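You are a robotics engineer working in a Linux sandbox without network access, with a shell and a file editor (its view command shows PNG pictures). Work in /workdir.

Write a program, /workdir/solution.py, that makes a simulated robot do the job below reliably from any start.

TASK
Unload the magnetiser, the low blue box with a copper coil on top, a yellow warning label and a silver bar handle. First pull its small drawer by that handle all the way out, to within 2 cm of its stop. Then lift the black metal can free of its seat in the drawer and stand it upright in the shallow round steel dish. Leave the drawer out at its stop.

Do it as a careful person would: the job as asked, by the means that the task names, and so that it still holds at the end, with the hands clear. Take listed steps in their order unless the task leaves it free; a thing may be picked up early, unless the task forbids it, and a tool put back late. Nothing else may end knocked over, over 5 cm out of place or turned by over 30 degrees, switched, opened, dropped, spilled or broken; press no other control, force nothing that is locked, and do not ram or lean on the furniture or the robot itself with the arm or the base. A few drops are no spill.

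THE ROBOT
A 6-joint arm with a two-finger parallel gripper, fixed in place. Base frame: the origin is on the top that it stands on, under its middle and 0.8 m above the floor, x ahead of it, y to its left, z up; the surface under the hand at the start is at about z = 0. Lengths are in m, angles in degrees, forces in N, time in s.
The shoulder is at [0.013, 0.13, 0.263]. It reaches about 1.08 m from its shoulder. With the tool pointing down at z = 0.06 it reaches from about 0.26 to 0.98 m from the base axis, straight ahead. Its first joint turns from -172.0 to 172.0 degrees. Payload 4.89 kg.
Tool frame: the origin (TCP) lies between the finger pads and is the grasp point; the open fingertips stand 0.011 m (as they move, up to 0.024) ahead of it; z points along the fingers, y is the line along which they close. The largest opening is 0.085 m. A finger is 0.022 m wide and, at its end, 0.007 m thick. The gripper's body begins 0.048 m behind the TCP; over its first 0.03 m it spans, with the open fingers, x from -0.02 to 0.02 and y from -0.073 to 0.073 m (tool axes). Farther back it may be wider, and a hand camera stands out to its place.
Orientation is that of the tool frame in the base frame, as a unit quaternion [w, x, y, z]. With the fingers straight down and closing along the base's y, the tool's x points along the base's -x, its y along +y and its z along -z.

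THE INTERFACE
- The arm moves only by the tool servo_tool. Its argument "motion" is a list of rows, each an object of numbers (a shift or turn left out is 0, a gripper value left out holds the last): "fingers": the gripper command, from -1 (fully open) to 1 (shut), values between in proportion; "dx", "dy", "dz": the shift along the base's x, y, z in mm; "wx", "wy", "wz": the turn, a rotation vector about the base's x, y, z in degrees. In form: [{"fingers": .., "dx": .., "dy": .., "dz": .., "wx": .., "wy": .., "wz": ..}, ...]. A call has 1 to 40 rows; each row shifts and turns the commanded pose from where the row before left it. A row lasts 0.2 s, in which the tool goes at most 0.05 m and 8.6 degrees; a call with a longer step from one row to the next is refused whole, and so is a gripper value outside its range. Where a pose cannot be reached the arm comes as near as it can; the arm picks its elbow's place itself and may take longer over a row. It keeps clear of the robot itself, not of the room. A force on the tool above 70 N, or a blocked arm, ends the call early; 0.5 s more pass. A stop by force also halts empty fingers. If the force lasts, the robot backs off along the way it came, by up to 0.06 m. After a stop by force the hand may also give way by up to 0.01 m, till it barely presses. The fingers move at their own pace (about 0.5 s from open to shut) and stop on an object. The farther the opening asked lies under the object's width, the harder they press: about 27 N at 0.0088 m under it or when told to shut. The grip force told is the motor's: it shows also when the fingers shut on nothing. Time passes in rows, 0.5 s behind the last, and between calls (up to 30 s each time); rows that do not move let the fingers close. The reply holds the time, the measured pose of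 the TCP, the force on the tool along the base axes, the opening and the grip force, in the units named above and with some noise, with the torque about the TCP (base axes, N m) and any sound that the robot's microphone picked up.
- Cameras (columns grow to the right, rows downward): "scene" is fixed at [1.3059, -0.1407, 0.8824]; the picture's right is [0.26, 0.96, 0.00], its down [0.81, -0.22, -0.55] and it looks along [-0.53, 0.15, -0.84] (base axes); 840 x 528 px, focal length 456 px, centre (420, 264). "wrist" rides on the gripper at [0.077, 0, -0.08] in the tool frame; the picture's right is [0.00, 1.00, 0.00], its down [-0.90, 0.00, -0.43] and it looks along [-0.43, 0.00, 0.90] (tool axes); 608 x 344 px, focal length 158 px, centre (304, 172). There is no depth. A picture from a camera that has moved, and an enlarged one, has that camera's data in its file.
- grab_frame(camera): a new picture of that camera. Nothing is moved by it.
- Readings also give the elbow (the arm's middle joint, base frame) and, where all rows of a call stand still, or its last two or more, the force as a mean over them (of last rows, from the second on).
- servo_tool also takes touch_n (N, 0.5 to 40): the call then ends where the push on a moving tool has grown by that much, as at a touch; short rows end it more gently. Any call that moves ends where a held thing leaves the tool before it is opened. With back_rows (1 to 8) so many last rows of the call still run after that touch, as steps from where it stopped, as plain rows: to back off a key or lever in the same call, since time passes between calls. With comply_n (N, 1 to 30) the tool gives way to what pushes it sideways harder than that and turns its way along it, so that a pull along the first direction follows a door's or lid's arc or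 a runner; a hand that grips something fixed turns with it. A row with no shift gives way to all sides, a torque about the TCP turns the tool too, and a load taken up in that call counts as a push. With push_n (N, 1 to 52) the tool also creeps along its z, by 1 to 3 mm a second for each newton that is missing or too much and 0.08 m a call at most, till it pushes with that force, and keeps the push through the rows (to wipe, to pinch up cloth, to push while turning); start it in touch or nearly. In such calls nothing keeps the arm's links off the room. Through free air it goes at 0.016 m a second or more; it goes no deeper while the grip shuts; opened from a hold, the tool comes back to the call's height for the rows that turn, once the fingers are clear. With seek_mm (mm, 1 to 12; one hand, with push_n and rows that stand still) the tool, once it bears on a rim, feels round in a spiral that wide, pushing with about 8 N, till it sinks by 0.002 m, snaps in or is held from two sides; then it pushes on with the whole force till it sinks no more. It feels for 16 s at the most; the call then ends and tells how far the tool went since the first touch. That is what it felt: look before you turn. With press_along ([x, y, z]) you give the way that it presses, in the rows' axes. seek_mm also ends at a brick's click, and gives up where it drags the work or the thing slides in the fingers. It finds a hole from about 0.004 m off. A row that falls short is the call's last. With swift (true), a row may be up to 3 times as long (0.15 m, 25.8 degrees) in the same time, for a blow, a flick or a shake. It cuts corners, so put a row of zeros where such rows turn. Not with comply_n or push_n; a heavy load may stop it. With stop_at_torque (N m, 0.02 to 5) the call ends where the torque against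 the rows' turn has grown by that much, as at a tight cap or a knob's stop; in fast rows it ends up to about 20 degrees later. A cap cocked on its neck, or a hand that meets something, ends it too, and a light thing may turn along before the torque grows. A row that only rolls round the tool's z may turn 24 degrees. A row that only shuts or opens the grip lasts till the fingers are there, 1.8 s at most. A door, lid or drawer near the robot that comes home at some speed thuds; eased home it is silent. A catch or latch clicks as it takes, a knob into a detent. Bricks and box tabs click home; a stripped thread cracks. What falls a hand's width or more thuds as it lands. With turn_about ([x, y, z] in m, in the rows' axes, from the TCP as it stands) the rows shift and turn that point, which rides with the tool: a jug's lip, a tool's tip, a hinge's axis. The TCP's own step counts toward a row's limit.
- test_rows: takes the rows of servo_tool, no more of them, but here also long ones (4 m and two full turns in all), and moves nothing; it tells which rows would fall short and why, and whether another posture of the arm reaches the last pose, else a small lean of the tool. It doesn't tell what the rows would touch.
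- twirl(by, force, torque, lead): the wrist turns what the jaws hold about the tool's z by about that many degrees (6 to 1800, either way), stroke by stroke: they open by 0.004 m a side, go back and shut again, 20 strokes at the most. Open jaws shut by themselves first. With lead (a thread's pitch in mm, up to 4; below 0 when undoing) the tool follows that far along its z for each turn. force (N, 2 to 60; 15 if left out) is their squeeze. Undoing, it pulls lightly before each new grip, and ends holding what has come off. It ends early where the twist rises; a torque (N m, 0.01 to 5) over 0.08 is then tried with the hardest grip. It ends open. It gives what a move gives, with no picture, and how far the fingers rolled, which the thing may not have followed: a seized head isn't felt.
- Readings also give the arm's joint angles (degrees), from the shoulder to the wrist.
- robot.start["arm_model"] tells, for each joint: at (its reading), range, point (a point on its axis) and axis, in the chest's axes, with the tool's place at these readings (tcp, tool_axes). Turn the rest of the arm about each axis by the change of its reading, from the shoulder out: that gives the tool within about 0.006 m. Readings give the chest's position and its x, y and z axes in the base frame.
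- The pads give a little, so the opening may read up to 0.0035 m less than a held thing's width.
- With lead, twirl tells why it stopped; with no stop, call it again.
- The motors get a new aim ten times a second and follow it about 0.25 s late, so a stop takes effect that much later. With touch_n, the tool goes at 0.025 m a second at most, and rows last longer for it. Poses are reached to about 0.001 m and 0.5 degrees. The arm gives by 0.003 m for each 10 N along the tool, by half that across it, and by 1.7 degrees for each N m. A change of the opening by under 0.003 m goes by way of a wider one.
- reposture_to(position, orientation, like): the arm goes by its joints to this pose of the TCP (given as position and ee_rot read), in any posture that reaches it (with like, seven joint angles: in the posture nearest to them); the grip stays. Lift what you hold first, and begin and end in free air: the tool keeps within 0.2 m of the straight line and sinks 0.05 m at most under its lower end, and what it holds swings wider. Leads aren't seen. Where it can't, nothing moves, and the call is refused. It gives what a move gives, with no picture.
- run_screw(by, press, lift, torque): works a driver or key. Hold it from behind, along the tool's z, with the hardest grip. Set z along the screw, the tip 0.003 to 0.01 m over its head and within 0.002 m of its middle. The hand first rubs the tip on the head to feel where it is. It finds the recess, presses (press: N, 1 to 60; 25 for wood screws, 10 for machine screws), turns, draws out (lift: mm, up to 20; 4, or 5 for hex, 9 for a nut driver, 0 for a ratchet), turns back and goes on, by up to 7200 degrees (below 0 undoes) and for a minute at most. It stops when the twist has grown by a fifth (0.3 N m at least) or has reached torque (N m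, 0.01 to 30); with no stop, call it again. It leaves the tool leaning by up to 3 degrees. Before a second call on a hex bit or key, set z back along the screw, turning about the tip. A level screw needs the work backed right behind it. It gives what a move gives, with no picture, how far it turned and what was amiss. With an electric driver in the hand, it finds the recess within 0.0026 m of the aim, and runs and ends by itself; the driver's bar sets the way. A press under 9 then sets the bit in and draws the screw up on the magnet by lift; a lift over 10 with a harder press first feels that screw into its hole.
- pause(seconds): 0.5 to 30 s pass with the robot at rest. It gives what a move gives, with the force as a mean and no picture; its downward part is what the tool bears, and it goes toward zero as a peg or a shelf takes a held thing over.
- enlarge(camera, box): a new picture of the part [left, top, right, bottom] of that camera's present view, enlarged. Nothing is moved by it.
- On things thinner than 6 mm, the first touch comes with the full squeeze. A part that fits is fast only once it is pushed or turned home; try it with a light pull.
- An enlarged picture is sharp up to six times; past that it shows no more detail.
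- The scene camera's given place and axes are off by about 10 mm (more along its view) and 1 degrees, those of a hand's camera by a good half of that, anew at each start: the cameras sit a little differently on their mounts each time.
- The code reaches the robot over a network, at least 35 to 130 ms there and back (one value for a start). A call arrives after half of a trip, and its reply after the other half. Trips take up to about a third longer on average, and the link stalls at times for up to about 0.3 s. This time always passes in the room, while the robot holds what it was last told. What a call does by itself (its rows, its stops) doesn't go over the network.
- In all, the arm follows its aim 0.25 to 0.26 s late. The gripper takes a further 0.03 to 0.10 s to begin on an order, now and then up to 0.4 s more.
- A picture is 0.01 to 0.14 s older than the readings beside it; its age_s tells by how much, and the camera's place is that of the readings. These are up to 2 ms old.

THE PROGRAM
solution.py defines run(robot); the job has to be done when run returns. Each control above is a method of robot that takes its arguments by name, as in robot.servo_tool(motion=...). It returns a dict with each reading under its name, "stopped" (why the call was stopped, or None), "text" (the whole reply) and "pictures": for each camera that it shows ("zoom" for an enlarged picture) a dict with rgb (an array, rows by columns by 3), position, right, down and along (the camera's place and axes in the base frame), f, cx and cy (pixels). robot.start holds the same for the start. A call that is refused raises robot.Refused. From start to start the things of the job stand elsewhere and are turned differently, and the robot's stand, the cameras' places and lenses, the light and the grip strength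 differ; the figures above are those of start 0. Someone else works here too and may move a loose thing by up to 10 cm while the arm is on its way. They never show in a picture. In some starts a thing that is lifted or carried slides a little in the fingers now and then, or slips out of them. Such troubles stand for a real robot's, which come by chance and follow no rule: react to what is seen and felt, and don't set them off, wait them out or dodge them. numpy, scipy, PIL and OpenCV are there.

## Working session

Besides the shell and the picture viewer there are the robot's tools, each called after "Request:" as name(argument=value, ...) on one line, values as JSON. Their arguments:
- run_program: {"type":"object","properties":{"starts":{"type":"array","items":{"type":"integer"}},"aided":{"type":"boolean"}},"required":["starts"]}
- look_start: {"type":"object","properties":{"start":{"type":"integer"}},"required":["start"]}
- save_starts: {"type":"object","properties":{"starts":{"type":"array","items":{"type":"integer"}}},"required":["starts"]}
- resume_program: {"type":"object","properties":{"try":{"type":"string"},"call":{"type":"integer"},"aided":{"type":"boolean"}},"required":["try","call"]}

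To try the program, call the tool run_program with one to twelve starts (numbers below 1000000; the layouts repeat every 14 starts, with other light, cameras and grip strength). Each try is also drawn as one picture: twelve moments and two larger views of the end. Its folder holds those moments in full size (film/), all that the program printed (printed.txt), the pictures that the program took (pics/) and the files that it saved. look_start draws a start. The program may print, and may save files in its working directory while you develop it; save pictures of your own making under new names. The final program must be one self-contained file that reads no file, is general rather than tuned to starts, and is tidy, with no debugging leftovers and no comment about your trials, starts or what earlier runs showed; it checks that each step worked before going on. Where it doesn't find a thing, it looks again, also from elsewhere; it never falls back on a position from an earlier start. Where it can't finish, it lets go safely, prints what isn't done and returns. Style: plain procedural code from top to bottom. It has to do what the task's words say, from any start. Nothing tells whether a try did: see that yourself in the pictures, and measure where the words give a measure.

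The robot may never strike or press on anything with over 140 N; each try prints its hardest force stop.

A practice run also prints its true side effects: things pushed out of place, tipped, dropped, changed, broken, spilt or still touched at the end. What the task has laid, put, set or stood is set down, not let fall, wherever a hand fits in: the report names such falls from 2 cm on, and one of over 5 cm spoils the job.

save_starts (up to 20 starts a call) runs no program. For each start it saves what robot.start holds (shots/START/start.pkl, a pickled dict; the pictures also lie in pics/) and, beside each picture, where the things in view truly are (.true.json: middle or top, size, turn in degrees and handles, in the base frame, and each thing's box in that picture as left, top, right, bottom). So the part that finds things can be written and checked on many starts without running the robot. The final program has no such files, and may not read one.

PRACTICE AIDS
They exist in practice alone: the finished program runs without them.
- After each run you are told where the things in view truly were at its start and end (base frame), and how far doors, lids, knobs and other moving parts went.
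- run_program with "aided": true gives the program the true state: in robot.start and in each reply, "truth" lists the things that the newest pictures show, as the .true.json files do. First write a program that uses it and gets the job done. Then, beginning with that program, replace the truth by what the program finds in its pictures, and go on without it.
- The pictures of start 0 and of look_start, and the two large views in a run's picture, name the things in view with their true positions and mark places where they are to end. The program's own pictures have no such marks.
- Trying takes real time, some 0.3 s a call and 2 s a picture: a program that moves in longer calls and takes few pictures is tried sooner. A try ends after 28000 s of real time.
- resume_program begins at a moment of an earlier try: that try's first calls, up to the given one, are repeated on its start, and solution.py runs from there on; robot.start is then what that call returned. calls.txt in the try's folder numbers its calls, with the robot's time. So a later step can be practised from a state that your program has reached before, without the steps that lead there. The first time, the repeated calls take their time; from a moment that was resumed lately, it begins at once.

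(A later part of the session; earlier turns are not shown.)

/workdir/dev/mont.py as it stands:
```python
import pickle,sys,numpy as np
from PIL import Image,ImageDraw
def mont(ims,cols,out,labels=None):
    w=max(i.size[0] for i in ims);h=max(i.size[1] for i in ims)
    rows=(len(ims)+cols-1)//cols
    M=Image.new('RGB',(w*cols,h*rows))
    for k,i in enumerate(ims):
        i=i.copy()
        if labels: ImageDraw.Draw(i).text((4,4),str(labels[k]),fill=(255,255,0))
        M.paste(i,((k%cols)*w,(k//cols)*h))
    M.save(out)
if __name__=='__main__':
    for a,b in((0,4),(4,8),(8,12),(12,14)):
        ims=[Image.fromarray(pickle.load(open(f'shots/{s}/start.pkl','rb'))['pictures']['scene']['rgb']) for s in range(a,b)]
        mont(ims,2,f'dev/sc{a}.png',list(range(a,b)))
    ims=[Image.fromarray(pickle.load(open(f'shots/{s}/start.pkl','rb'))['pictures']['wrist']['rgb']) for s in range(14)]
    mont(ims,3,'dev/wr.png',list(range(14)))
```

Request:
run_program(starts=[147,148,149,150,151,152,153,154,155,156,157,158])

```text
start 147: the program ran to its end; ended at 140 s after 63 calls; force stops 0; side effects: none; picture: runs/022_start147/film.png
truly, at the start (base frame, m): magnetiser drawer middle [0.66, 0.21, 0.048], slid to 0.0 (shut 0.0, open 0.17); steel parts dish middle [0.982, 0.002, 0.021], turned -148.0 degrees
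truly, at the end (base frame, m): magnetiser drawer middle [0.66, 0.04, 0.048], slid to 0.1699 (shut 0.0, open 0.17); magnet can middle [0.982, 0.002, 0.057], turned 96.0 degrees; steel parts dish middle [0.982, 0.002, 0.021], turned -148.0 degrees; magnetiser power switch middle [0.856, 0.165, 0.152], turned to -0.0 degrees (shut 0.0, open 90.0); magnetiser voltage dial middle [0.93, 0.165, 0.152], turned to -0.0 degrees (shut 0.0, open 180.0); magnetiser pulse button middle [0.893, 0.173, 0.074], slid to -0.0 (shut 0.0, open 0.006); magnetiser charge button middle [1.004, 0.173, 0.152], slid to -0.0 (shut 0.0, open 0.006)
truly, parts that move: magnetiser drawer slides from 0 (shut) to 170 (open) mm: 0 at the start, 0 to 170 on the way, 169.9 at the end; magnetiser power switch turns from 0 (shut) to 90 (open) degrees: -0 at the start, -0 to -0 on the way, -0 at the end; magnetiser voltage dial turns from 0 (shut) to 180 (open) degrees: -0 at the start, -0 to -0 on the way, -0 at the end; magnetiser pulse button slides from 0 (shut) to 6 (open) mm: -0 at the start, -0 to -0 on the way, -0 at the end; magnetiser charge button slides from 0 (shut) to 6 (open) mm: -0 at the start, -0 to -0 on the way, -0 at the end; magnetiser dump button slides from 0 (shut) to 6 (open) mm: -0 at the start, -0 to -0 on the way, -0 at the end; balancing machine start button slides from 0 (shut) to 6 (open) mm: -0 at the start, -0 to -0 on the way, -0 at the end; balancing machine power switch turns from 0 (shut) to 90 (open) degrees: -0 at the start, -0 to -0 on the way, -0 at the end
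Done: the drawer is out at its stop and the can stands in the dish.

start 148: the program ran to its end; ended at 133 s after 63 calls; force stops 0; side effects: none; picture: runs/022_start148/film.png
truly, at the start (base frame, m): magnetiser drawer middle [0.66, 0.21, 0.048], slid to 0.0 (shut 0.0, open 0.17); steel parts dish middle [0.818, -0.015, 0.021], turned 142.0 degrees; balancing machine start button middle [0.297, 0.182, 0.074], slid to -0.0 (shut 0.0, open 0.006); balancing machine power switch middle [0.223, 0.174, 0.074], turned to -0.0 degrees (shut 0.0, open 90.0); armature middle [0.2, -0.03, 0.02], turned 7.0 degrees
truly, at the end (base frame, m): magnetiser drawer middle [0.66, 0.04, 0.048], slid to 0.17 (shut 0.0, open 0.17); magnet can middle [0.818, -0.017, 0.057], turned -93.0 degrees; steel parts dish middle [0.819, -0.016, 0.021], turned 144.0 degrees; magnetiser power switch middle [0.856, 0.164, 0.152], turned to -0.0 degrees (shut 0.0, open 90.0); magnetiser voltage dial middle [0.93, 0.164, 0.152], turned to -0.0 degrees (shut 0.0, open 180.0); magnetiser pulse button middle [0.893, 0.172, 0.074], slid to -0.0 (shut 0.0, open 0.006); magnetiser charge button middle [1.004, 0.172, 0.152], slid to -0.0 (shut 0.0, open 0.006)
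truly, parts that move: magnetiser drawer slides from 0 (shut) to 170 (open) mm: 0 at the start, 0 to 170 on the way, 170 at the end; balancing machine start button slides from 0 (shut) to 6 (open) mm: -0 at the start, -0 to -0 on the way, -0 at the end; balancing machine power switch turns from 0 (shut) to 90 (open) degrees: -0 at the start, -0 to -0 on the way, -0 at the end; magnetiser power switch turns from 0 (shut) to 90 (open) degrees: -0 at the start, -0 to -0 on the way, -0 at the end; magnetiser voltage dial turns from 0 (shut) to 180 (open) degrees: -0 at the start, -0 to -0 on the way, -0 at the end; magnetiser pulse button slides from 0 (shut) to 6 (open) mm: -0 at the start, -0 to -0 on the way, -0 at the end; magnetiser charge button slides from 0 (shut) to 6 (open) mm: -0 at the start, -0 to -0 on the way, -0 at the end; magnetiser dump button slides from 0 (shut) to 6 (open) mm: -0 at the start, -0 to -0 on the way, -0 at the end
Done: the drawer is out at its stop and the can stands in the dish.

start 149: the program ran to its end; ended at 154 s after 66 calls; force stops 0; side effects: none; picture: runs/022_start149/film.png
truly, at the start (base frame, m): magnetiser drawer middle [0.71, 0.21, 0.048], slid to 0.0 (shut 0.0, open 0.17); steel parts dish middle [0.931, -0.043, 0.021], turned -15.0 degrees; balancing machine start button middle [0.347, 0.183, 0.074], slid to -0.0 (shut 0.0, open 0.006); balancing machine power switch middle [0.273, 0.175, 0.074], turned to -0.0 degrees (shut 0.0, open 90.0); armature middle [0.25, -0.03, 0.02], turned 7.0 degrees
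truly, at the end (base frame, m): magnetiser drawer middle [0.71, 0.04, 0.048], slid to 0.17 (shut 0.0, open 0.17); magnet can middle [0.93, -0.042, 0.057], turned 39.0 degrees; steel parts dish middle [0.931, -0.043, 0.021], turned -15.0 degrees; magnetiser power switch middle [0.906, 0.165, 0.152], turned to -0.0 degrees (shut 0.0, open 90.0); magnetiser voltage dial middle [0.98, 0.165, 0.152], turned to -0.0 degrees (shut 0.0, open 180.0); magnetiser pulse button middle [0.943, 0.173, 0.074], slid to -0.0 (shut 0.0, open 0.006); magnetiser charge button middle [1.054, 0.173, 0.152], slid to -0.0 (shut 0.0, open 0.006)
truly, parts that move: magnetiser drawer slides from 0 (shut) to 170 (open) mm: 0 at the start, 0 to 170 on the way, 170 at the end; balancing machine start button slides from 0 (shut) to 6 (open) mm: -0 at the start, -0 to -0 on the way, -0 at the end; balancing machine power switch turns from 0 (shut) to 90 (open) degrees: -0 at the start, -0 to -0 on the way, -0 at the end; magnetiser power switch turns from 0 (shut) to 90 (open) degrees: -0 at the start, -0 to -0 on the way, -0 at the end; magnetiser voltage dial turns from 0 (shut) to 180 (open) degrees: -0 at the start, -0 to -0 on the way, -0 at the end; magnetiser pulse button slides from 0 (shut) to 6 (open) mm: -0 at the start, -0 to -0 on the way, -0 at the end; magnetiser charge button slides from 0 (shut) to 6 (open) mm: -0 at the start, -0 to -0 on the way, -0 at the end; magnetiser dump button slides from 0 (shut) to 6 (open) mm: -0 at the start, -0 to -0 on the way, -0 at the end
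Done: the drawer is out at its stop and the can stands in the dish.

start 150: the program ran to its end; ended at 151 s after 63 calls; force stops 0; side effects: none; picture: runs/022_start150/film.png
truly, at the start (base frame, m): magnetiser drawer middle [0.66, 0.21, 0.048], slid to 0.0 (shut 0.0, open 0.17); steel parts dish middle [0.894, -0.015, 0.021], turned 7.0 degrees; armature middle [0.2, -0.03, 0.02], turned 7.0 degrees
truly, at the end (base frame, m): magnetiser drawer middle [0.66, 0.04, 0.048], slid to 0.1694 (shut 0.0, open 0.17); magnet can middle [0.896, -0.016, 0.057], turned -171.0 degrees; steel parts dish middle [0.894, -0.015, 0.021], turned 7.0 degrees; magnetiser power switch middle [0.856, 0.164, 0.152], turned to -0.0 degrees (shut 0.0, open 90.0); magnetiser voltage dial middle [0.93, 0.164, 0.152], turned to -0.0 degrees (shut 0.0, open 180.0); magnetiser pulse button middle [0.893, 0.172, 0.074], slid to -0.0 (shut 0.0, open 0.006); magnetiser charge button middle [1.004, 0.172, 0.152], slid to -0.0 (shut 0.0, open 0.006)
truly, parts that move: magnetiser drawer slides from 0 (shut) to 170 (open) mm: 0 at the start, 0 to 170 on the way, 169.4 at the end; magnetiser power switch turns from 0 (shut) to 90 (open) degrees: -0 at the start, -0 to -0 on the way, -0 at the end; magnetiser voltage dial turns from 0 (shut) to 180 (open) degrees: -0 at the start, -0 to -0 on the way, -0 at the end; magnetiser pulse button slides from 0 (shut) to 6 (open) mm: -0 at the start, -0 to -0 on the way, -0 at the end; magnetiser charge button slides from 0 (shut) to 6 (open) mm: -0 at the start, -0 to -0 on the way, -0 at the end; magnetiser dump button slides from 0 (shut) to 6 (open) mm: -0 at the start, -0 to -0 on the way, -0 at the end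; balancing machine start button slides from 0 (shut) to 6 (open) mm: -0 at the start, -0 to -0 on the way, -0 at the end; balancing machine power switch turns from 0 (shut) to 90 (open) degrees: -0 at the start, -0 to -0 on the way, -0 at the end
Done: the drawer is out at its stop and the can stands in the dish.

start 151: the program ran to its end; ended at 149 s after 63 calls; force stops 0; side effects: none; picture: runs/022_start151/film.png
truly, at the start (base frame, m): magnetiser drawer middle [0.66, 0.21, 0.048], slid to 0.0 (shut 0.0, open 0.17); steel parts dish middle [0.839, 0.019, 0.021], turned -168.0 degrees; balancing machine start button middle [0.297, 0.182, 0.074], slid to -0.0 (shut 0.0, open 0.006); balancing machine power switch middle [0.223, 0.174, 0.074], turned to -0.0 degrees (shut 0.0, open 90.0)
truly, at the end (base frame, m): magnetiser drawer middle [0.66, 0.04, 0.048], slid to 0.17 (shut 0.0, open 0.17); magnet can middle [0.837, 0.018, 0.057], turned -55.0 degrees; steel parts dish middle [0.839, 0.019, 0.021], turned -168.0 degrees; magnetiser power switch middle [0.856, 0.164, 0.152], turned to -0.0 degrees (shut 0.0, open 90.0); magnetiser voltage dial middle [0.93, 0.164, 0.152], turned to -0.0 degrees (shut 0.0, open 180.0); magnetiser pulse button middle [0.893, 0.172, 0.074], slid to -0.0 (shut 0.0, open 0.006); magnetiser charge button middle [1.004, 0.172, 0.152], slid to -0.0 (shut 0.0, open 0.006)
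truly, parts that move: magnetiser drawer slides from 0 (shut) to 170 (open) mm: 0 at the start, 0 to 170 on the way, 170 at the end; balancing machine start button slides from 0 (shut) to 6 (open) mm: -0 at the start, -0 to -0 on the way, -0 at the end; balancing machine power switch turns from 0 (shut) to 90 (open) degrees: -0 at the start, -0 to -0 on the way, -0 at the end; magnetiser power switch turns from 0 (shut) to 90 (open) degrees: -0 at the start, -0 to -0 on the way, -0 at the end; magnetiser voltage dial turns from 0 (shut) to 180 (open) degrees: -0 at the start, -0 to -0 on the way, -0 at the end; magnetiser pulse button slides from 0 (shut) to 6 (open) mm: -0 at the start, -0 to -0 on the way, -0 at the end; magnetiser charge button slides from 0 (shut) to 6 (open) mm: -0 at the start, -0 to -0 on the way, -0 at the end; magnetiser dump button slides from 0 (shut) to 6 (open) mm: -0 at the start, -0 to -0 on the way, -0 at the end
Done: the drawer is out at its stop and the can stands in the dish.

start 152: the program ran to its end; ended at 150 s after 69 calls; force stops 0; side effects: none; picture: runs/022_start152/film.png
truly, at the start (base frame, m): magnetiser drawer middle [0.66, 0.21, 0.048], slid to -0.0 (shut 0.0, open 0.17); steel parts dish middle [0.816, -0.057, 0.021], turned -52.0 degrees
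truly, at the end (base frame, m): magnetiser drawer middle [0.66, 0.04, 0.048], slid to 0.1699 (shut 0.0, open 0.17); magnet can middle [0.819, -0.055, 0.057], turned -31.0 degrees; steel parts dish middle [0.816, -0.057, 0.021], turned -52.0 degrees; magnetiser power switch middle [0.856, 0.164, 0.152], turned to -0.0 degrees (shut 0.0, open 90.0); magnetiser voltage dial middle [0.93, 0.164, 0.152], turned to -0.0 degrees (shut 0.0, open 180.0); magnetiser pulse button middle [0.893, 0.172, 0.074], slid to -0.0 (shut 0.0, open 0.006)
truly, parts that move: magnetiser drawer slides from 0 (shut) to 170 (open) mm: -0 at the start, -0 to 170 on the way, 169.9 at the end; magnetiser power switch turns from 0 (shut) to 90 (open) degrees: -0 at the start, -0 to -0 on the way, -0 at the end; magnetiser voltage dial turns from 0 (shut) to 180 (open) degrees: -0 at the start, -0 to -0 on the way, -0 at the end; magnetiser pulse button slides from 0 (shut) to 6 (open) mm: -0 at the start, -0 to -0 on the way, -0 at the end; magnetiser charge button slides from 0 (shut) to 6 (open) mm: -0 at the start, -0 to -0 on the way, -0 at the end; magnetiser dump button slides from 0 (shut) to 6 (open) mm: -0 at the start, -0 to -0 on the way, -0 at the end; balancing machine start button slides from 0 (shut) to 6 (open) mm: -0 at the start, -0 to -0 on the way, -0 at the end; balancing machine power switch turns from 0 (shut) to 90 (open) degrees: -0 at the start, -0 to -0 on the way, -0 at the end
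Done: the drawer is out at its stop and the can stands in the dish.

start 153: the program ran to its end; ended at 567 s after 217 calls; force stops 0; side effects: none; picture: runs/022_start153/film.png
truly, at the start (base frame, m): magnetiser drawer middle [0.66, 0.21, 0.048], slid to 0.0 (shut 0.0, open 0.17); steel parts dish middle [0.919, -0.036, 0.021], turned -51.0 degrees; armature middle [0.2, -0.03, 0.02], turned 7.0 degrees
truly, at the end (base frame, m): magnetiser drawer middle [0.66, 0.04, 0.048], slid to 0.1698 (shut 0.0, open 0.17); magnet can middle [0.916, -0.037, 0.057], turned -39.0 degrees; steel parts dish middle [0.919, -0.037, 0.021], turned -49.0 degrees; magnetiser power switch middle [0.856, 0.165, 0.152], turned to -0.0 degrees (shut 0.0, open 90.0); magnetiser voltage dial middle [0.93, 0.165, 0.152], turned to -0.0 degrees (shut 0.0, open 180.0); magnetiser pulse button middle [0.893, 0.173, 0.074], slid to -0.0 (shut 0.0, open 0.006); magnetiser charge button middle [1.004, 0.173, 0.152], slid to -0.0 (shut 0.0, open 0.006)
truly, parts that move: magnetiser drawer slides from 0 (shut) to 170 (open) mm: 0 at the start, 0 to 170 on the way, 169.8 at the end; magnetiser power switch turns from 0 (shut) to 90 (open) degrees: -0 at the start, -0 to -0 on the way, -0 at the end; magnetiser voltage dial turns from 0 (shut) to 180 (open) degrees: -0 at the start, -0 to -0 on the way, -0 at the end; magnetiser pulse button slides from 0 (shut) to 6 (open) mm: -0 at the start, -0 to -0 on the way, -0 at the end; magnetiser charge button slides from 0 (shut) to 6 (open) mm: -0 at the start, -0 to -0 on the way, -0 at the end; magnetiser dump button slides from 0 (shut) to 6 (open) mm: -0 at the start, -0 to -0 on the way, -0 at the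 end; balancing machine start button slides from 0 (shut) to 6 (open) mm: -0 at the start, -0 to -0 on the way, -0 at the end; balancing machine power switch turns from 0 (shut) to 90 (open) degrees: -0 at the start, -0 to -0 on the way, -0 at the end
Done: the drawer is out at its stop and the can stands in the dish.

start 154: the program ran to its end; ended at 137 s after 61 calls; force stops 0; side effects: none; picture: runs/022_start154/film.png
truly, at the start (base frame, m): magnetiser drawer middle [0.66, 0.21, 0.048], slid to 0.0 (shut 0.0, open 0.17); steel parts dish middle [1.099, 0.027, 0.021], turned 121.0 degrees; magnetiser power switch middle [0.856, 0.164, 0.152], turned to -0.0 degrees (shut 0.0, open 90.0); balancing machine start button middle [0.297, 0.182, 0.074], slid to -0.0 (shut 0.0, open 0.006); magnetiser voltage dial middle [0.93, 0.164, 0.152], turned to -0.0 degrees (shut 0.0, open 180.0); magnetiser pulse button middle [0.893, 0.172, 0.074], slid to -0.0 (shut 0.0, open 0.006); balancing machine power switch middle [0.223, 0.174, 0.074], turned to -0.0 degrees (shut 0.0, open 90.0); magnetiser dump button middle [0.967, 0.172, 0.074], slid to -0.0 (shut 0.0, open 0.006); magnetiser charge button middle [1.004, 0.172, 0.152], slid to -0.0 (shut 0.0, open 0.006)
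truly, at the end (base frame, m): magnetiser drawer middle [0.66, 0.04, 0.048], slid to 0.1699 (shut 0.0, open 0.17); magnet can middle [1.097, 0.027, 0.057], turned -148.0 degrees; steel parts dish middle [1.099, 0.027, 0.021], turned 121.0 degrees; magnetiser power switch middle [0.856, 0.164, 0.152], turned to -0.0 degrees (shut 0.0, open 90.0); magnetiser voltage dial middle [0.93, 0.164, 0.152], turned to -0.0 degrees (shut 0.0, open 180.0); magnetiser pulse button middle [0.893, 0.172, 0.074], slid to -0.0 (shut 0.0, open 0.006); magnetiser charge button middle [1.004, 0.172, 0.152], slid to -0.0 (shut 0.0, open 0.006)
truly, parts that move: magnetiser drawer slides from 0 (shut) to 170 (open) mm: 0 at the start, 0 to 169.9 on the way, 169.9 at the end; magnetiser power switch turns from 0 (shut) to 90 (open) degrees: -0 at the start, -0 to -0 on the way, -0 at the end; balancing machine start button slides from 0 (shut) to 6 (open) mm: -0 at the start, -0 to -0 on the way, -0 at the end; magnetiser voltage dial turns from 0 (shut) to 180 (open) degrees: -0 at the start, -0 to -0 on the way, -0 at the end; magnetiser pulse button slides from 0 (shut) to 6 (open) mm: -0 at the start, -0 to -0 on the way, -0 at the end; balancing machine power switch turns from 0 (shut) to 90 (open) degrees: -0 at the start, -0 to -0 on the way, -0 at the end; magnetiser dump button slides from 0 (shut) to 6 (open) mm: -0 at the start, -0 to -0 on the way, -0 at the end; magnetiser charge button slides from 0 (shut) to 6 (open) mm: -0 at the start, -0 to -0 on the way, -0 at the end
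Done: the drawer is out at its stop and the can stands in the dish.

start 155: the program ran to its end; ended at 148 s after 63 calls; force stops 0; side effects: none; picture: runs/022_start155/film.png
truly, at the start (base frame, m): magnetiser drawer middle [0.66, 0.21, 0.048], slid to 0.0 (shut 0.0, open 0.17); steel parts dish middle [1.003, 0.047, 0.021], turned -20.0 degrees; balancing machine start button middle [0.297, 0.182, 0.074], slid to -0.0 (shut 0.0, open 0.006); magnetiser power switch middle [0.856, 0.164, 0.152], turned to -0.0 degrees (shut 0.0, open 90.0); balancing machine power switch middle [0.223, 0.174, 0.074], turned to -0.0 degrees (shut 0.0, open 90.0); magnetiser pulse button middle [0.893, 0.172, 0.074], slid to -0.0 (shut 0.0, open 0.006); magnetiser voltage dial middle [0.93, 0.164, 0.152], turned to -0.0 degrees (shut 0.0, open 180.0)
truly, at the end (base frame, m): magnetiser drawer middle [0.66, 0.04, 0.048], slid to 0.17 (shut 0.0, open 0.17); magnet can middle [1.005, 0.047, 0.057], turned 89.0 degrees; steel parts dish middle [1.003, 0.047, 0.021], turned -20.0 degrees; magnetiser power switch middle [0.856, 0.164, 0.152], turned to -0.0 degrees (shut 0.0, open 90.0); magnetiser voltage dial middle [0.93, 0.164, 0.152], turned to -0.0 degrees (shut 0.0, open 180.0); magnetiser pulse button middle [0.893, 0.172, 0.074], slid to -0.0 (shut 0.0, open 0.006); magnetiser charge button middle [1.004, 0.172, 0.152], slid to -0.0 (shut 0.0, open 0.006)
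truly, parts that move: magnetiser drawer slides from 0 (shut) to 170 (open) mm: 0 at the start, 0 to 170 on the way, 170 at the end; balancing machine start button slides from 0 (shut) to 6 (open) mm: -0 at the start, -0 to -0 on the way, -0 at the end; magnetiser power switch turns from 0 (shut) to 90 (open) degrees: -0 at the start, -0 to -0 on the way, -0 at the end; balancing machine power switch turns from 0 (shut) to 90 (open) degrees: -0 at the start, -0 to -0 on the way, -0 at the end; magnetiser pulse button slides from 0 (shut) to 6 (open) mm: -0 at the start, -0 to -0 on the way, -0 at the end; magnetiser voltage dial turns from 0 (shut) to 180 (open) degrees: -0 at the start, -0 to -0 on the way, -0 at the end; magnetiser charge button slides from 0 (shut) to 6 (open) mm: -0 at the start, -0 to -0 on the way, -0 at the end; magnetiser dump button slides from 0 (shut) to 6 (open) mm: -0 at the start, -0 to -0 on the way, -0 at the end
Done: the drawer is out at its stop and the can stands in the dish.

start 156: the program ran to its end; ended at 140 s after 63 calls; force stops 0; side effects: none; picture: runs/022_start156/film.png
truly, at the start (base frame, m): magnetiser drawer middle [0.66, 0.21, 0.048], slid to 0.0 (shut 0.0, open 0.17); steel parts dish middle [0.952, -0.006, 0.021], turned 168.0 degrees; armature middle [0.2, -0.03, 0.02], turned 7.0 degrees; balancing machine start button middle [0.297, 0.183, 0.074], slid to -0.0 (shut 0.0, open 0.006)
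truly, at the end (base frame, m): magnetiser drawer middle [0.66, 0.04, 0.048], slid to 0.1696 (shut 0.0, open 0.17); magnet can middle [0.95, -0.004, 0.057], turned 91.0 degrees; steel parts dish middle [0.952, -0.006, 0.021], turned 168.0 degrees; magnetiser power switch middle [0.856, 0.165, 0.152], turned to -0.0 degrees (shut 0.0, open 90.0); magnetiser voltage dial middle [0.93, 0.165, 0.152], turned to -0.0 degrees (shut 0.0, open 180.0); magnetiser pulse button middle [0.893, 0.173, 0.074], slid to -0.0 (shut 0.0, open 0.006); magnetiser charge button middle [1.004, 0.173, 0.152], slid to -0.0 (shut 0.0, open 0.006)
truly, parts that move: magnetiser drawer slides from 0 (shut) to 170 (open) mm: 0 at the start, 0 to 170 on the way, 169.6 at the end; balancing machine start button slides from 0 (shut) to 6 (open) mm: -0 at the start, -0 to -0 on the way, -0 at the end; magnetiser power switch turns from 0 (shut) to 90 (open) degrees: -0 at the start, -0 to -0 on the way, -0 at the end; magnetiser voltage dial turns from 0 (shut) to 180 (open) degrees: -0 at the start, -0 to -0 on the way, -0 at the end; magnetiser pulse button slides from 0 (shut) to 6 (open) mm: -0 at the start, -0 to -0 on the way, -0 at the end; magnetiser charge button slides from 0 (shut) to 6 (open) mm: -0 at the start, -0 to -0 on the way, -0 at the end; magnetiser dump button slides from 0 (shut) to 6 (open) mm: -0 at the start, -0 to -0 on the way, -0 at the end; balancing machine power switch turns from 0 (shut) to 90 (open) degrees: -0 at the start, -0 to -0 on the way, -0 at the end
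Done: the drawer is out at its stop and the can stands in the dish.

start 157: the program ran to its end; ended at 150 s after 63 calls; force stops 0; side effects: none; picture: runs/022_start157/film.png
truly, at the start (base frame, m): magnetiser drawer middle [0.66, 0.21, 0.048], slid to 0.0 (shut 0.0, open 0.17); steel parts dish middle [1.024, 0.027, 0.021], turned -97.0 degrees; balancing machine start button middle [0.297, 0.183, 0.074], slid to -0.0 (shut 0.0, open 0.006); magnetiser power switch middle [0.856, 0.165, 0.152], turned to -0.0 degrees (shut 0.0, open 90.0); balancing machine power switch middle [0.223, 0.175, 0.074], turned to -0.0 degrees (shut 0.0, open 90.0); magnetiser pulse button middle [0.893, 0.173, 0.074], slid to -0.0 (shut 0.0, open 0.006); magnetiser voltage dial middle [0.93, 0.165, 0.152], turned to -0.0 degrees (shut 0.0, open 180.0)
truly, at the end (base frame, m): magnetiser drawer middle [0.66, 0.04, 0.048], slid to 0.1697 (shut 0.0, open 0.17); magnet can middle [1.022, 0.027, 0.057], turned 138.0 degrees; steel parts dish middle [1.024, 0.027, 0.021], turned -97.0 degrees; magnetiser power switch middle [0.856, 0.165, 0.152], turned to -0.0 degrees (shut 0.0, open 90.0); magnetiser voltage dial middle [0.93, 0.165, 0.152], turned to -0.0 degrees (shut 0.0, open 180.0); magnetiser pulse button middle [0.893, 0.173, 0.074], slid to -0.0 (shut 0.0, open 0.006); magnetiser charge button middle [1.004, 0.173, 0.152], slid to -0.0 (shut 0.0, open 0.006)
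truly, parts that move: magnetiser drawer slides from 0 (shut) to 170 (open) mm: 0 at the start, 0 to 170 on the way, 169.7 at the end; balancing machine start button slides from 0 (shut) to 6 (open) mm: -0 at the start, -0 to -0 on the way, -0 at the end; magnetiser power switch turns from 0 (shut) to 90 (open) degrees: -0 at the start, -0 to -0 on the way, -0 at the end; balancing machine power switch turns from 0 (shut) to 90 (open) degrees: -0 at the start, -0 to -0 on the way, -0 at the end; magnetiser pulse button slides from 0 (shut) to 6 (open) mm: -0 at the start, -0 to -0 on the way, -0 at the end; magnetiser voltage dial turns from 0 (shut) to 180 (open) degrees: -0 at the start, -0 to -0 on the way, -0 at the end; magnetiser charge button slides from 0 (shut) to 6 (open) mm: -0 at the start, -0 to -0 on the way, -0 at the end; magnetiser dump button slides from 0 (shut) to 6 (open) mm: -0 at the start, -0 to -0 on the way, -0 at the end
Done: the drawer is out at its stop and the can stands in the dish.

start 158: the program ran to its end; ended at 145 s after 63 calls; force stops 0; side effects: none; picture: runs/022_start158/film.png
truly, at the start (base frame, m): magnetiser drawer middle [0.66, 0.21, 0.048], slid to 0.0 (shut 0.0, open 0.17); steel parts dish middle [0.914, 0.002, 0.021], turned 47.0 degrees; balancing machine start button middle [0.297, 0.183, 0.074], slid to -0.0 (shut 0.0, open 0.006); magnetiser power switch middle [0.856, 0.165, 0.152], turned to -0.0 degrees (shut 0.0, open 90.0)
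truly, at the end (base frame, m): magnetiser drawer middle [0.66, 0.04, 0.048], slid to 0.17 (shut 0.0, open 0.17); magnet can middle [0.911, 0.005, 0.057], turned 127.0 degrees; steel parts dish middle [0.914, 0.002, 0.021], turned 47.0 degrees; magnetiser power switch middle [0.856, 0.165, 0.152], turned to -0.0 degrees (shut 0.0, open 90.0); magnetiser voltage dial middle [0.93, 0.165, 0.152], turned to -0.0 degrees (shut 0.0, open 180.0); magnetiser pulse button middle [0.893, 0.173, 0.074], slid to -0.0 (shut 0.0, open 0.006)
truly, parts that move: magnetiser drawer slides from 0 (shut) to 170 (open) mm: 0 at the start, 0 to 170 on the way, 170 at the end; balancing machine start button slides from 0 (shut) to 6 (open) mm: -0 at the start, -0 to -0 on the way, -0 at the end; magnetiser power switch turns from 0 (shut) to 90 (open) degrees: -0 at the start, -0 to -0 on the way, -0 at the end; magnetiser voltage dial turns from 0 (shut) to 180 (open) degrees: -0 at the start, -0 to -0 on the way, -0 at the end; magnetiser pulse button slides from 0 (shut) to 6 (open) mm: -0 at the start, -0 to -0 on the way, -0 at the end; magnetiser charge button slides from 0 (shut) to 6 (open) mm: -0 at the start, -0 to -0 on the way, -0 at the end; magnetiser dump button slides from 0 (shut) to 6 (open) mm: -0 at the start, -0 to -0 on the way, -0 at the end
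Done: the drawer is out at its stop and the can stands in the dish.
```

```bash
cd /workdir && md5sum solution.py && ls runs/022_start153 && cat runs/022_start153/printed.txt && cut -c1-200 runs/022_start153/calls.txt | sed -n 28,120p
```

```text
65eac909f6ef78064544d6a4b3489243  solution.py
calls.txt
film
film.png
pics
printed.txt
solution.py
Done: the drawer is out at its stop and the can stands in the dish.
28 59.2 s servo_tool
29 59.2 s enlarge
30 62.4 s servo_tool
31 62.5 s enlarge
32 66.5 s servo_tool
33 66.5 s enlarge
34 86.0 s servo_tool
35 91.2 s servo_tool
36 91.3 s enlarge
37 93.7 s pause
38 98.3 s servo_tool
39 100.0 s servo_tool
40 103.3 s servo_tool
41 104.3 s pause
42 109.1 s servo_tool
43 110.5 s servo_tool
44 111.9 s servo_tool
45 114.5 s pause
46 118.1 s servo_tool
47 118.2 s grab_frame
48 118.5 s enlarge
49 120.7 s servo_tool
50 120.8 s enlarge
51 123.7 s servo_tool
52 123.8 s enlarge
53 127.4 s servo_tool
54 127.5 s enlarge
55 134.8 s servo_tool
56 134.9 s grab_frame
57 141.8 s servo_tool
58 141.9 s enlarge
59 144.1 s servo_tool
60 144.2 s enlarge
61 150.8 s servo_tool
62 150.9 s grab_frame
63 160.2 s servo_tool
64 160.3 s enlarge
65 162.6 s servo_tool
66 162.6 s enlarge
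67 170.9 s servo_tool
68 171.0 s enlarge
69 174.1 s servo_tool
70 174.2 s enlarge
71 177.6 s servo_tool
72 177.7 s enlarge
73 179.4 s servo_tool
74 179.5 s enlarge
75 182.3 s servo_tool
76 182.4 s enlarge
77 196.0 s servo_tool
78 196.1 s grab_frame
79 196.3 s enlarge
80 199.6 s servo_tool
81 199.7 s enlarge
82 203.8 s servo_tool
83 203.8 s enlarge
84 207.8 s servo_tool
85 207.9 s enlarge
86 219.9 s servo_tool
87 220.0 s enlarge
88 221.7 s servo_tool
89 221.8 s enlarge
90 225.1 s servo_tool
91 225.2 s enlarge
92 229.2 s servo_tool
93 229.2 s enlarge
94 231.1 s servo_tool
95 231.2 s enlarge
96 241.4 s servo_tool
97 254.4 s servo_tool
98 254.5 s enlarge
99 256.1 s pause
100 260.7 s servo_tool
101 262.5 s servo_tool
102 266.6 s servo_tool
103 267.7 s pause
104 290.2 s servo_tool
105 291.6 s servo_tool
106 293.2 s servo_tool
107 295.7 s pause
108 300.5 s servo_tool
109 300.6 s grab_frame
110 300.9 s enlarge
111 304.1 s servo_tool
112 304.2 s enlarge
113 308.3 s servo_tool
114 308.4 s enlarge
115 310.6 s servo_tool
116 310.7 s enlarge
117 316.4 s servo_tool
118 316.5 s grab_frame
119 328.6 s servo_tool
120 328.7 s enlarge
```

View /workdir/runs/022_start153/film.png

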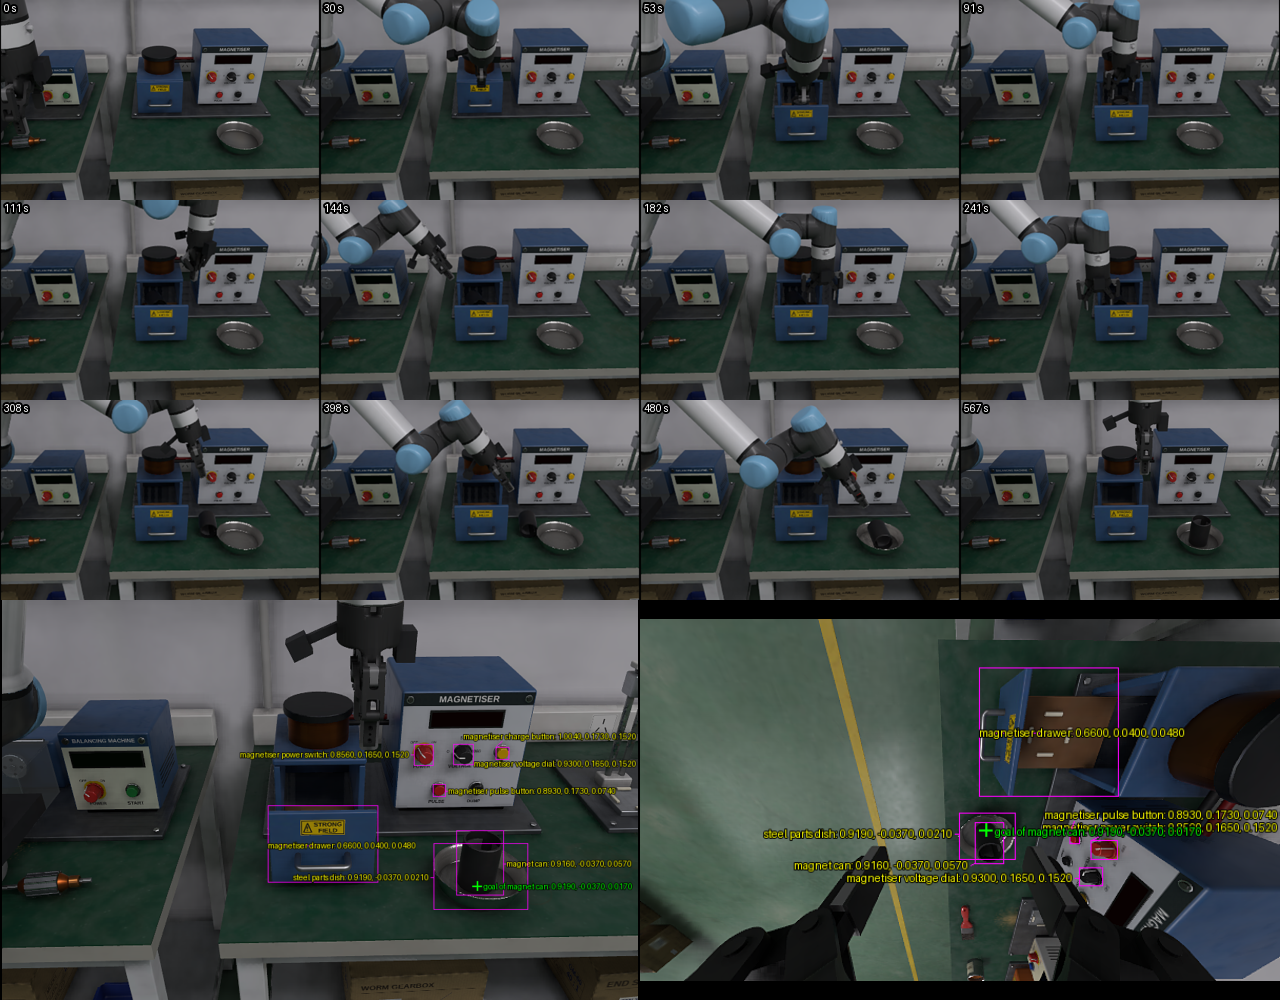

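```bash
cd /workdir && ls runs/022_start153/film runs/022_start153/pics | head -120 | tr '\n' ' '; echo; cat dev/m.py; for s in 147 148 149 150 151 152 153 154 155 156 157 158; do echo $s $(ls runs/022_start$s/pics/*.png | tail -3 | xargs -n1 basename); done; cut -c1-200 runs/022_start153/calls.txt | sed -n 120,220p | tr '\n' ';'
```

```text
runs/022_start153/film: 00_0s.png 01_30s.png 02_53s.png 03_91s.png 04_111s.png 05_144s.png 06_182s.png 07_241s.png 08_308s.png 09_398s.png 10_480s.png 11_567s.png  runs/022_start153/pics: 000_scene.json 000_scene.png 000_wrist.json 000_wrist.png 003_wrist.json 003_wrist.png 004_zoom.json 004_zoom.png 007_zoom.json 007_zoom.png 009_zoom.json 009_zoom.png 012_zoom.json 012_zoom.png 015_zoom.json 015_zoom.png 018_zoom.json 018_zoom.png 031_zoom.json 031_zoom.png 033_wrist.json 033_wrist.png 034_zoom.json 034_zoom.png 037_zoom.json 037_zoom.png 039_zoom.json 039_zoom.png 042_zoom.json 042_zoom.png 047_zoom.json 047_zoom.png 062_wrist.json 062_wrist.png 063_zoom.json 063_zoom.png 065_zoom.json 065_zoom.png 067_zoom.json 067_zoom.png 070_zoom.json 070_zoom.png 073_wrist.json 073_wrist.png 075_zoom.json 075_zoom.png 078_zoom.json 078_zoom.png 080_wrist.json 080_wrist.png 083_zoom.json 083_zoom.png 085_zoom.json 085_zoom.png 088_zoom.json 088_zoom.png 090_zoom.json 090_zoom.png 092_zoom.json 092_zoom.png 094_zoom.json 094_zoom.png 097_zoom.json 097_zoom.png 100_wrist.json 100_wrist.png 101_zoom.json 101_zoom.png 103_zoom.json 103_zoom.png 105_zoom.json 105_zoom.png 108_zoom.json 108_zoom.png 111_zoom.json 111_zoom.png 113_zoom.json 113_zoom.png 115_zoom.json 115_zoom.png 117_zoom.json 117_zoom.png 119_zoom.json 119_zoom.png 124_zoom.json 124_zoom.png 136_wrist.json 136_wrist.png 137_zoom.json 137_zoom.png 139_zoom.json 139_zoom.png 142_zoom.json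 142_zoom.png 144_zoom.json 144_zoom.png 146_wrist.json 146_wrist.png 149_zoom.json 149_zoom.png 151_zoom.json 151_zoom.png 153_zoom.json 153_zoom.png 155_zoom.json 
import sys
sys.path.insert(0,'/workdir/dev')
from mont import mont
from PIL import Image
out=sys.argv[1];cols=int(sys.argv[2])
mont([Image.open(f).convert('RGB') for f in sys.argv[3:]],cols,out,[f.split('runs/')[-1] for f in sys.argv[3:]])
147 073_zoom.png 076_zoom.png 078_zoom.png
148 073_zoom.png 076_zoom.png 078_zoom.png
149 077_zoom.png 080_zoom.png 083_zoom.png
150 074_zoom.png 077_zoom.png 080_zoom.png
151 073_zoom.png 076_zoom.png 079_zoom.png
152 080_zoom.png 083_zoom.png 085_zoom.png
153 248_zoom.png 250_zoom.png 253_zoom.png
154 071_wrist.png 073_zoom.png 076_zoom.png
155 074_zoom.png 077_zoom.png 079_zoom.png
156 074_zoom.png 076_zoom.png 079_zoom.png
157 074_zoom.png 077_zoom.png 080_zoom.png
158 073_zoom.png 076_zoom.png 079_zoom.png
120 328.7 s enlarge;121 330.9 s servo_tool;122 331.0 s enlarge;123 339.0 s servo_tool;124 339.1 s enlarge;125 340.9 s servo_tool;126 340.9 s enlarge;127 353.1 s servo_tool;128 357.5 s servo_tool;129 357.6 s enlarge;130 359.8 s pause;131 364.4 s servo_tool;132 365.6 s servo_tool;133 368.5 s servo_tool;134 369.6 s pause;135 370.6 s servo_tool;136 372.2 s servo_tool;137 374.8 s pause;138 379.8 s servo_tool;139 379.9 s grab_frame;140 380.4 s enlarge;141 382.7 s servo_tool;142 382.7 s enlarge;143 386.0 s servo_tool;144 386.1 s enlarge;145 390.1 s servo_tool;146 390.2 s enlarge;147 398.1 s servo_tool;148 398.1 s grab_frame;149 404.7 s servo_tool;150 404.7 s enlarge;151 408.8 s servo_tool;152 408.8 s enlarge;153 416.0 s servo_tool;154 416.1 s enlarge;155 417.9 s servo_tool;156 417.9 s enlarge;157 429.0 s servo_tool;158 433.6 s servo_tool;159 433.7 s enlarge;160 435.5 s pause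;161 440.1 s servo_tool;162 441.8 s servo_tool;163 445.4 s servo_tool;164 446.5 s pause;165 455.1 s servo_tool;166 455.2 s enlarge;167 456.3 s pause;168 461.9 s servo_tool;169 463.0 s servo_tool;170 464.1 s pause;171 464.2 s enlarge;172 466.2 s servo_tool;173 468.2 s servo_tool;174 473.6 s servo_tool;175 473.7 s grab_frame;176 474.1 s enlarge;177 476.1 s servo_tool;178 476.2 s enlarge;179 479.8 s servo_tool;180 479.9 s enlarge;181 483.9 s servo_tool;182 483.9 s enlarge;183 489.8 s servo_tool;184 489.9 s enlarge;185 491.6 s servo_tool;186 491.6 s enlarge;187 499.1 s servo_tool;188 501.7 s servo_tool;189 501.8 s enlarge;190 505.3 s pause;191 509.9 s servo_tool;192 511.0 s servo_tool;193 514.3 s servo_tool;194 515.4 s pause;195 524.1 s servo_tool;196 526.6 s servo_tool;197 526.7 s enlarge;198 527.8 s pause;199 533.2 s servo_tool;200 534.4 s servo_tool;201 535.4 s pause;202 535.5 s enlarge;203 536.7 s servo_tool;204 538.7 s servo_tool;205 544.9 s servo_tool;206 545.0 s grab_frame;207 545.3 s enlarge;208 547.3 s servo_tool;209 547.4 s enlarge;210 551.1 s servo_tool;211 551.2 s enlarge;212 555.2 s servo_tool;213 555.3 s enlarge;214 562.8 s servo_tool;215 562.8 s enlarge;216 565.5 s servo_tool;217 566.5 s servo_tool;
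```

```bash
cd /workdir && f=""; for s in 147 148 149 150 151 152 153 154 155 156 157 158; do f="$f $(ls runs/022_start$s/pics/*.png | tail -2 | head -1)"; done; python3 dev/m.py dev/ends022.png 3 $f; python3 -c "
from PIL import Image; print(Image.open('/workdir/dev/ends022.png').size)"; for s in 149 152; do echo; echo $s; sed -n 34,70p runs/022_start$s/calls.txt | tr '\n' ';'; done; echo; echo 147;  sed -n 34,70p runs/022_start147/calls.txt | tr '\n' ';'
```

```text
(1824, 1376)

149
34 87.7 s servo_tool;35 92.9 s servo_tool;36 93.0 s enlarge;37 94.7 s pause;38 99.3 s servo_tool;39 100.5 s servo_tool;40 104.0 s servo_tool;41 105.1 s pause;42 112.0 s servo_tool;43 112.1 s enlarge;44 113.3 s pause;45 118.4 s servo_tool;46 119.6 s servo_tool;47 120.7 s pause;48 121.7 s servo_tool;49 123.0 s servo_tool;50 124.0 s pause;51 124.2 s enlarge;52 126.2 s servo_tool;53 128.3 s servo_tool;54 131.5 s servo_tool;55 131.6 s grab_frame;56 131.9 s enlarge;57 134.0 s servo_tool;58 134.1 s enlarge;59 137.1 s servo_tool;60 137.2 s enlarge;61 141.3 s servo_tool;62 141.4 s enlarge;63 149.9 s servo_tool;64 150.0 s enlarge;65 152.9 s servo_tool;66 154.1 s servo_tool;
152
34 80.9 s servo_tool;35 83.5 s servo_tool;36 83.6 s enlarge;37 85.6 s pause;38 90.2 s servo_tool;39 91.9 s servo_tool;40 95.3 s servo_tool;41 96.4 s pause;42 103.5 s servo_tool;43 103.6 s enlarge;44 104.7 s pause;45 110.0 s servo_tool;46 111.1 s servo_tool;47 112.2 s pause;48 113.2 s servo_tool;49 114.3 s servo_tool;50 115.4 s pause;51 116.4 s servo_tool;52 117.5 s servo_tool;53 118.6 s pause;54 118.7 s enlarge;55 120.8 s servo_tool;56 122.8 s servo_tool;57 128.6 s servo_tool;58 128.7 s grab_frame;59 129.0 s enlarge;60 131.3 s servo_tool;61 131.3 s enlarge;62 134.6 s servo_tool;63 134.7 s enlarge;64 138.7 s servo_tool;65 138.8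 s enlarge;66 146.0 s servo_tool;67 146.0 s enlarge;68 148.7 s servo_tool;69 149.9 s servo_tool;
147
34 77.8 s servo_tool;35 84.7 s servo_tool;36 84.8 s enlarge;37 86.4 s pause;38 91.0 s servo_tool;39 92.8 s servo_tool;40 96.2 s servo_tool;41 97.4 s pause;42 103.1 s servo_tool;43 103.2 s enlarge;44 104.4 s pause;45 108.1 s servo_tool;46 109.3 s servo_tool;47 110.4 s pause;48 110.5 s enlarge;49 112.6 s servo_tool;50 114.7 s servo_tool;51 120.3 s servo_tool;52 120.4 s grab_frame;53 120.9 s enlarge;54 122.7 s servo_tool;55 122.9 s enlarge;56 125.8 s servo_tool;57 126.0 s enlarge;58 129.0 s servo_tool;59 129.1 s enlarge;60 135.4 s servo_tool;61 135.5 s enlarge;62 138.2 s servo_tool;63 139.5 s servo_tool;
```

View /workdir/dev/ends022.png

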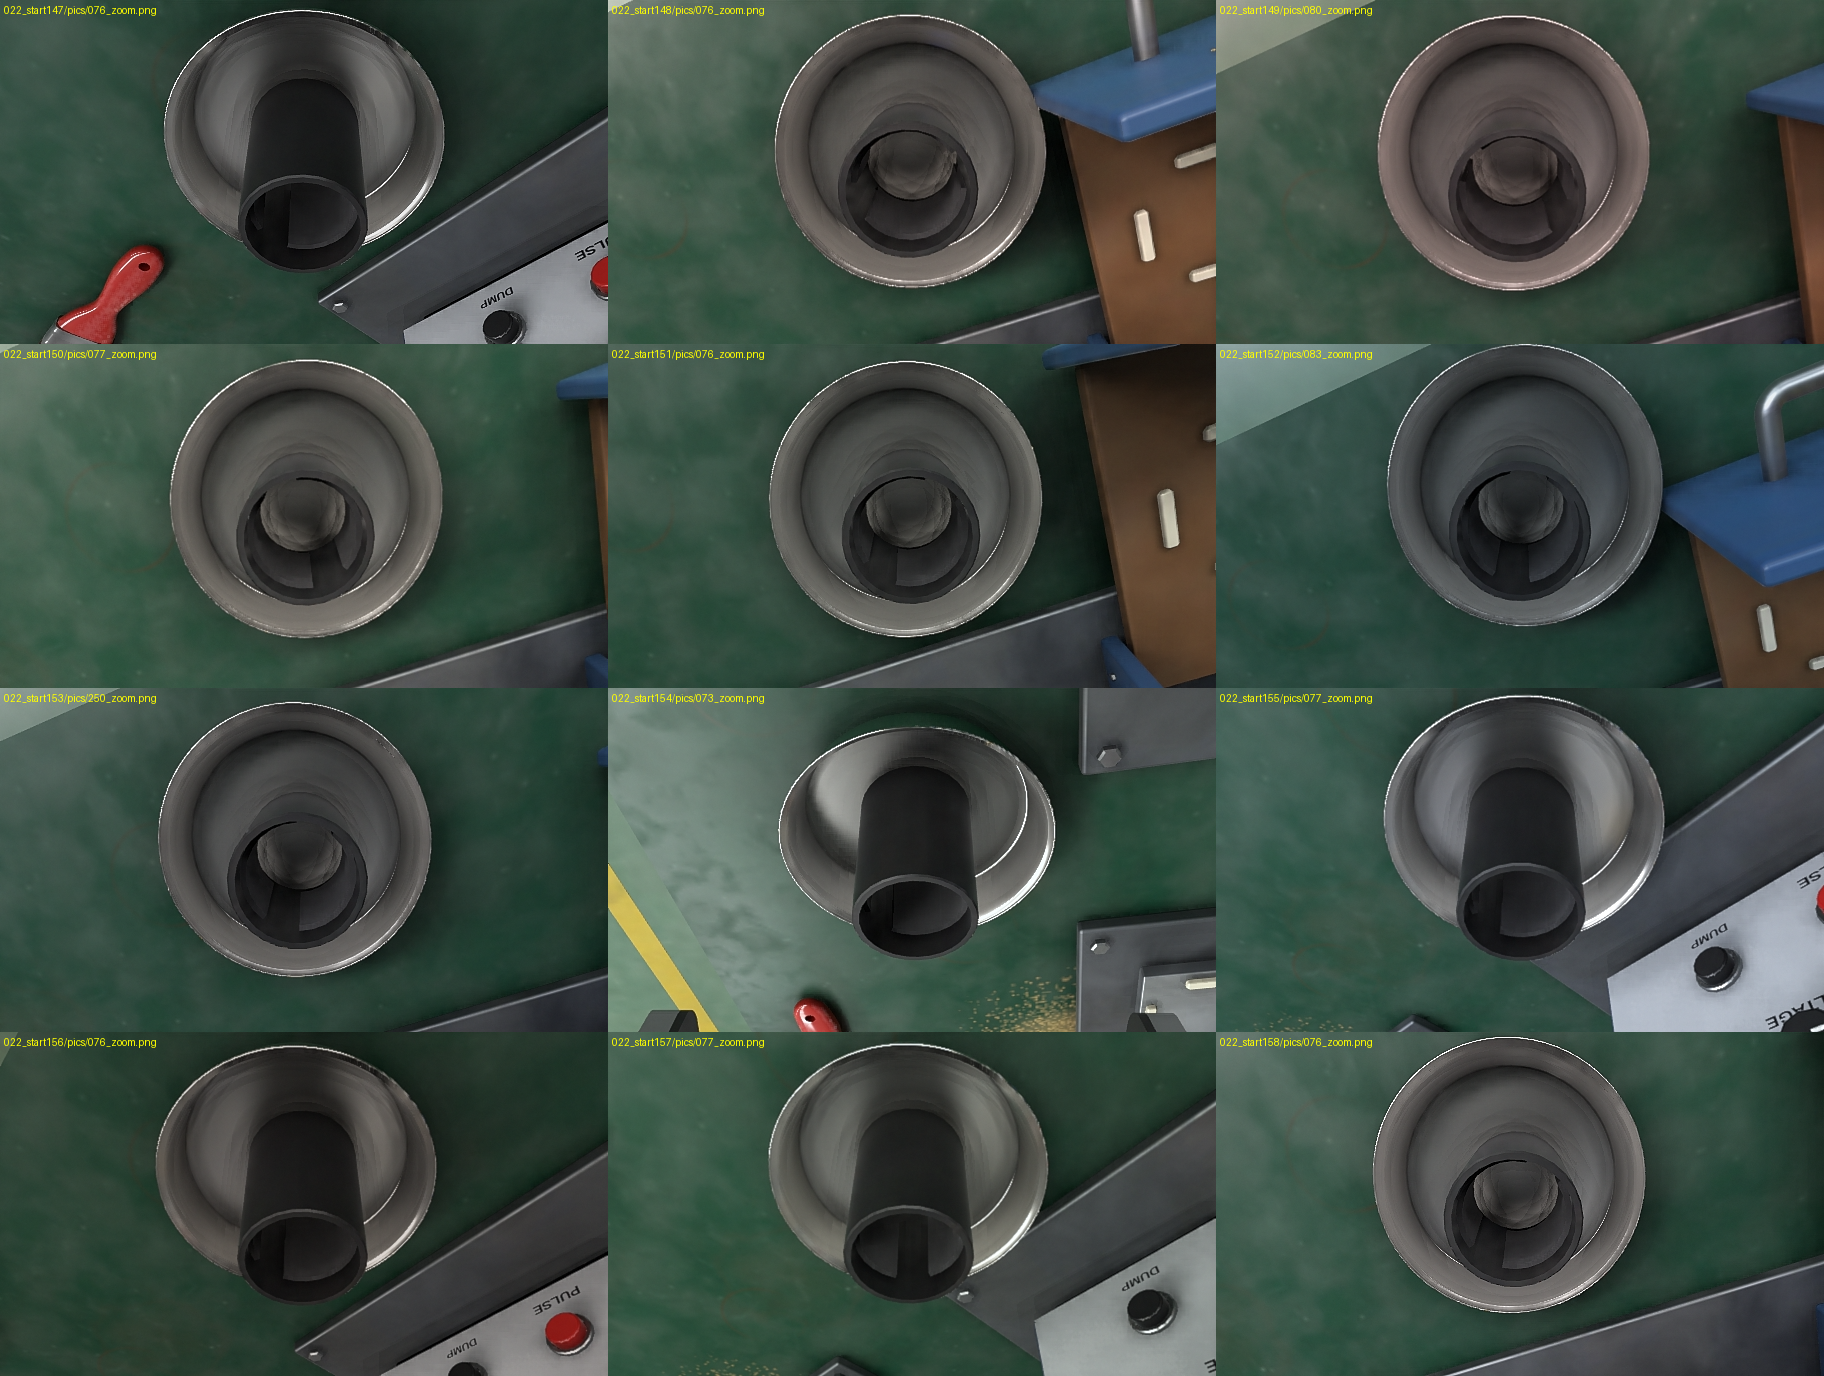

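```bash
cd /workdir && cp solution.py dev/solution_022.py && cat > solution.py <<'E'
def run(robot):
    s = robot.start
    print({k: s.get(k) for k in ("time_s", "position", "grip_width", "mean force", "stopped")})
    print(s["text"][:900])
    r = robot.grab_frame(camera="wrist")
    print([x for x in r.get("truth", []) if "can" in x["name"]])
    r = robot.grab_frame(camera="scene")
    print([x for x in r.get("truth", []) if "can" in x["name"]])
E
```

```text
(no output)
```

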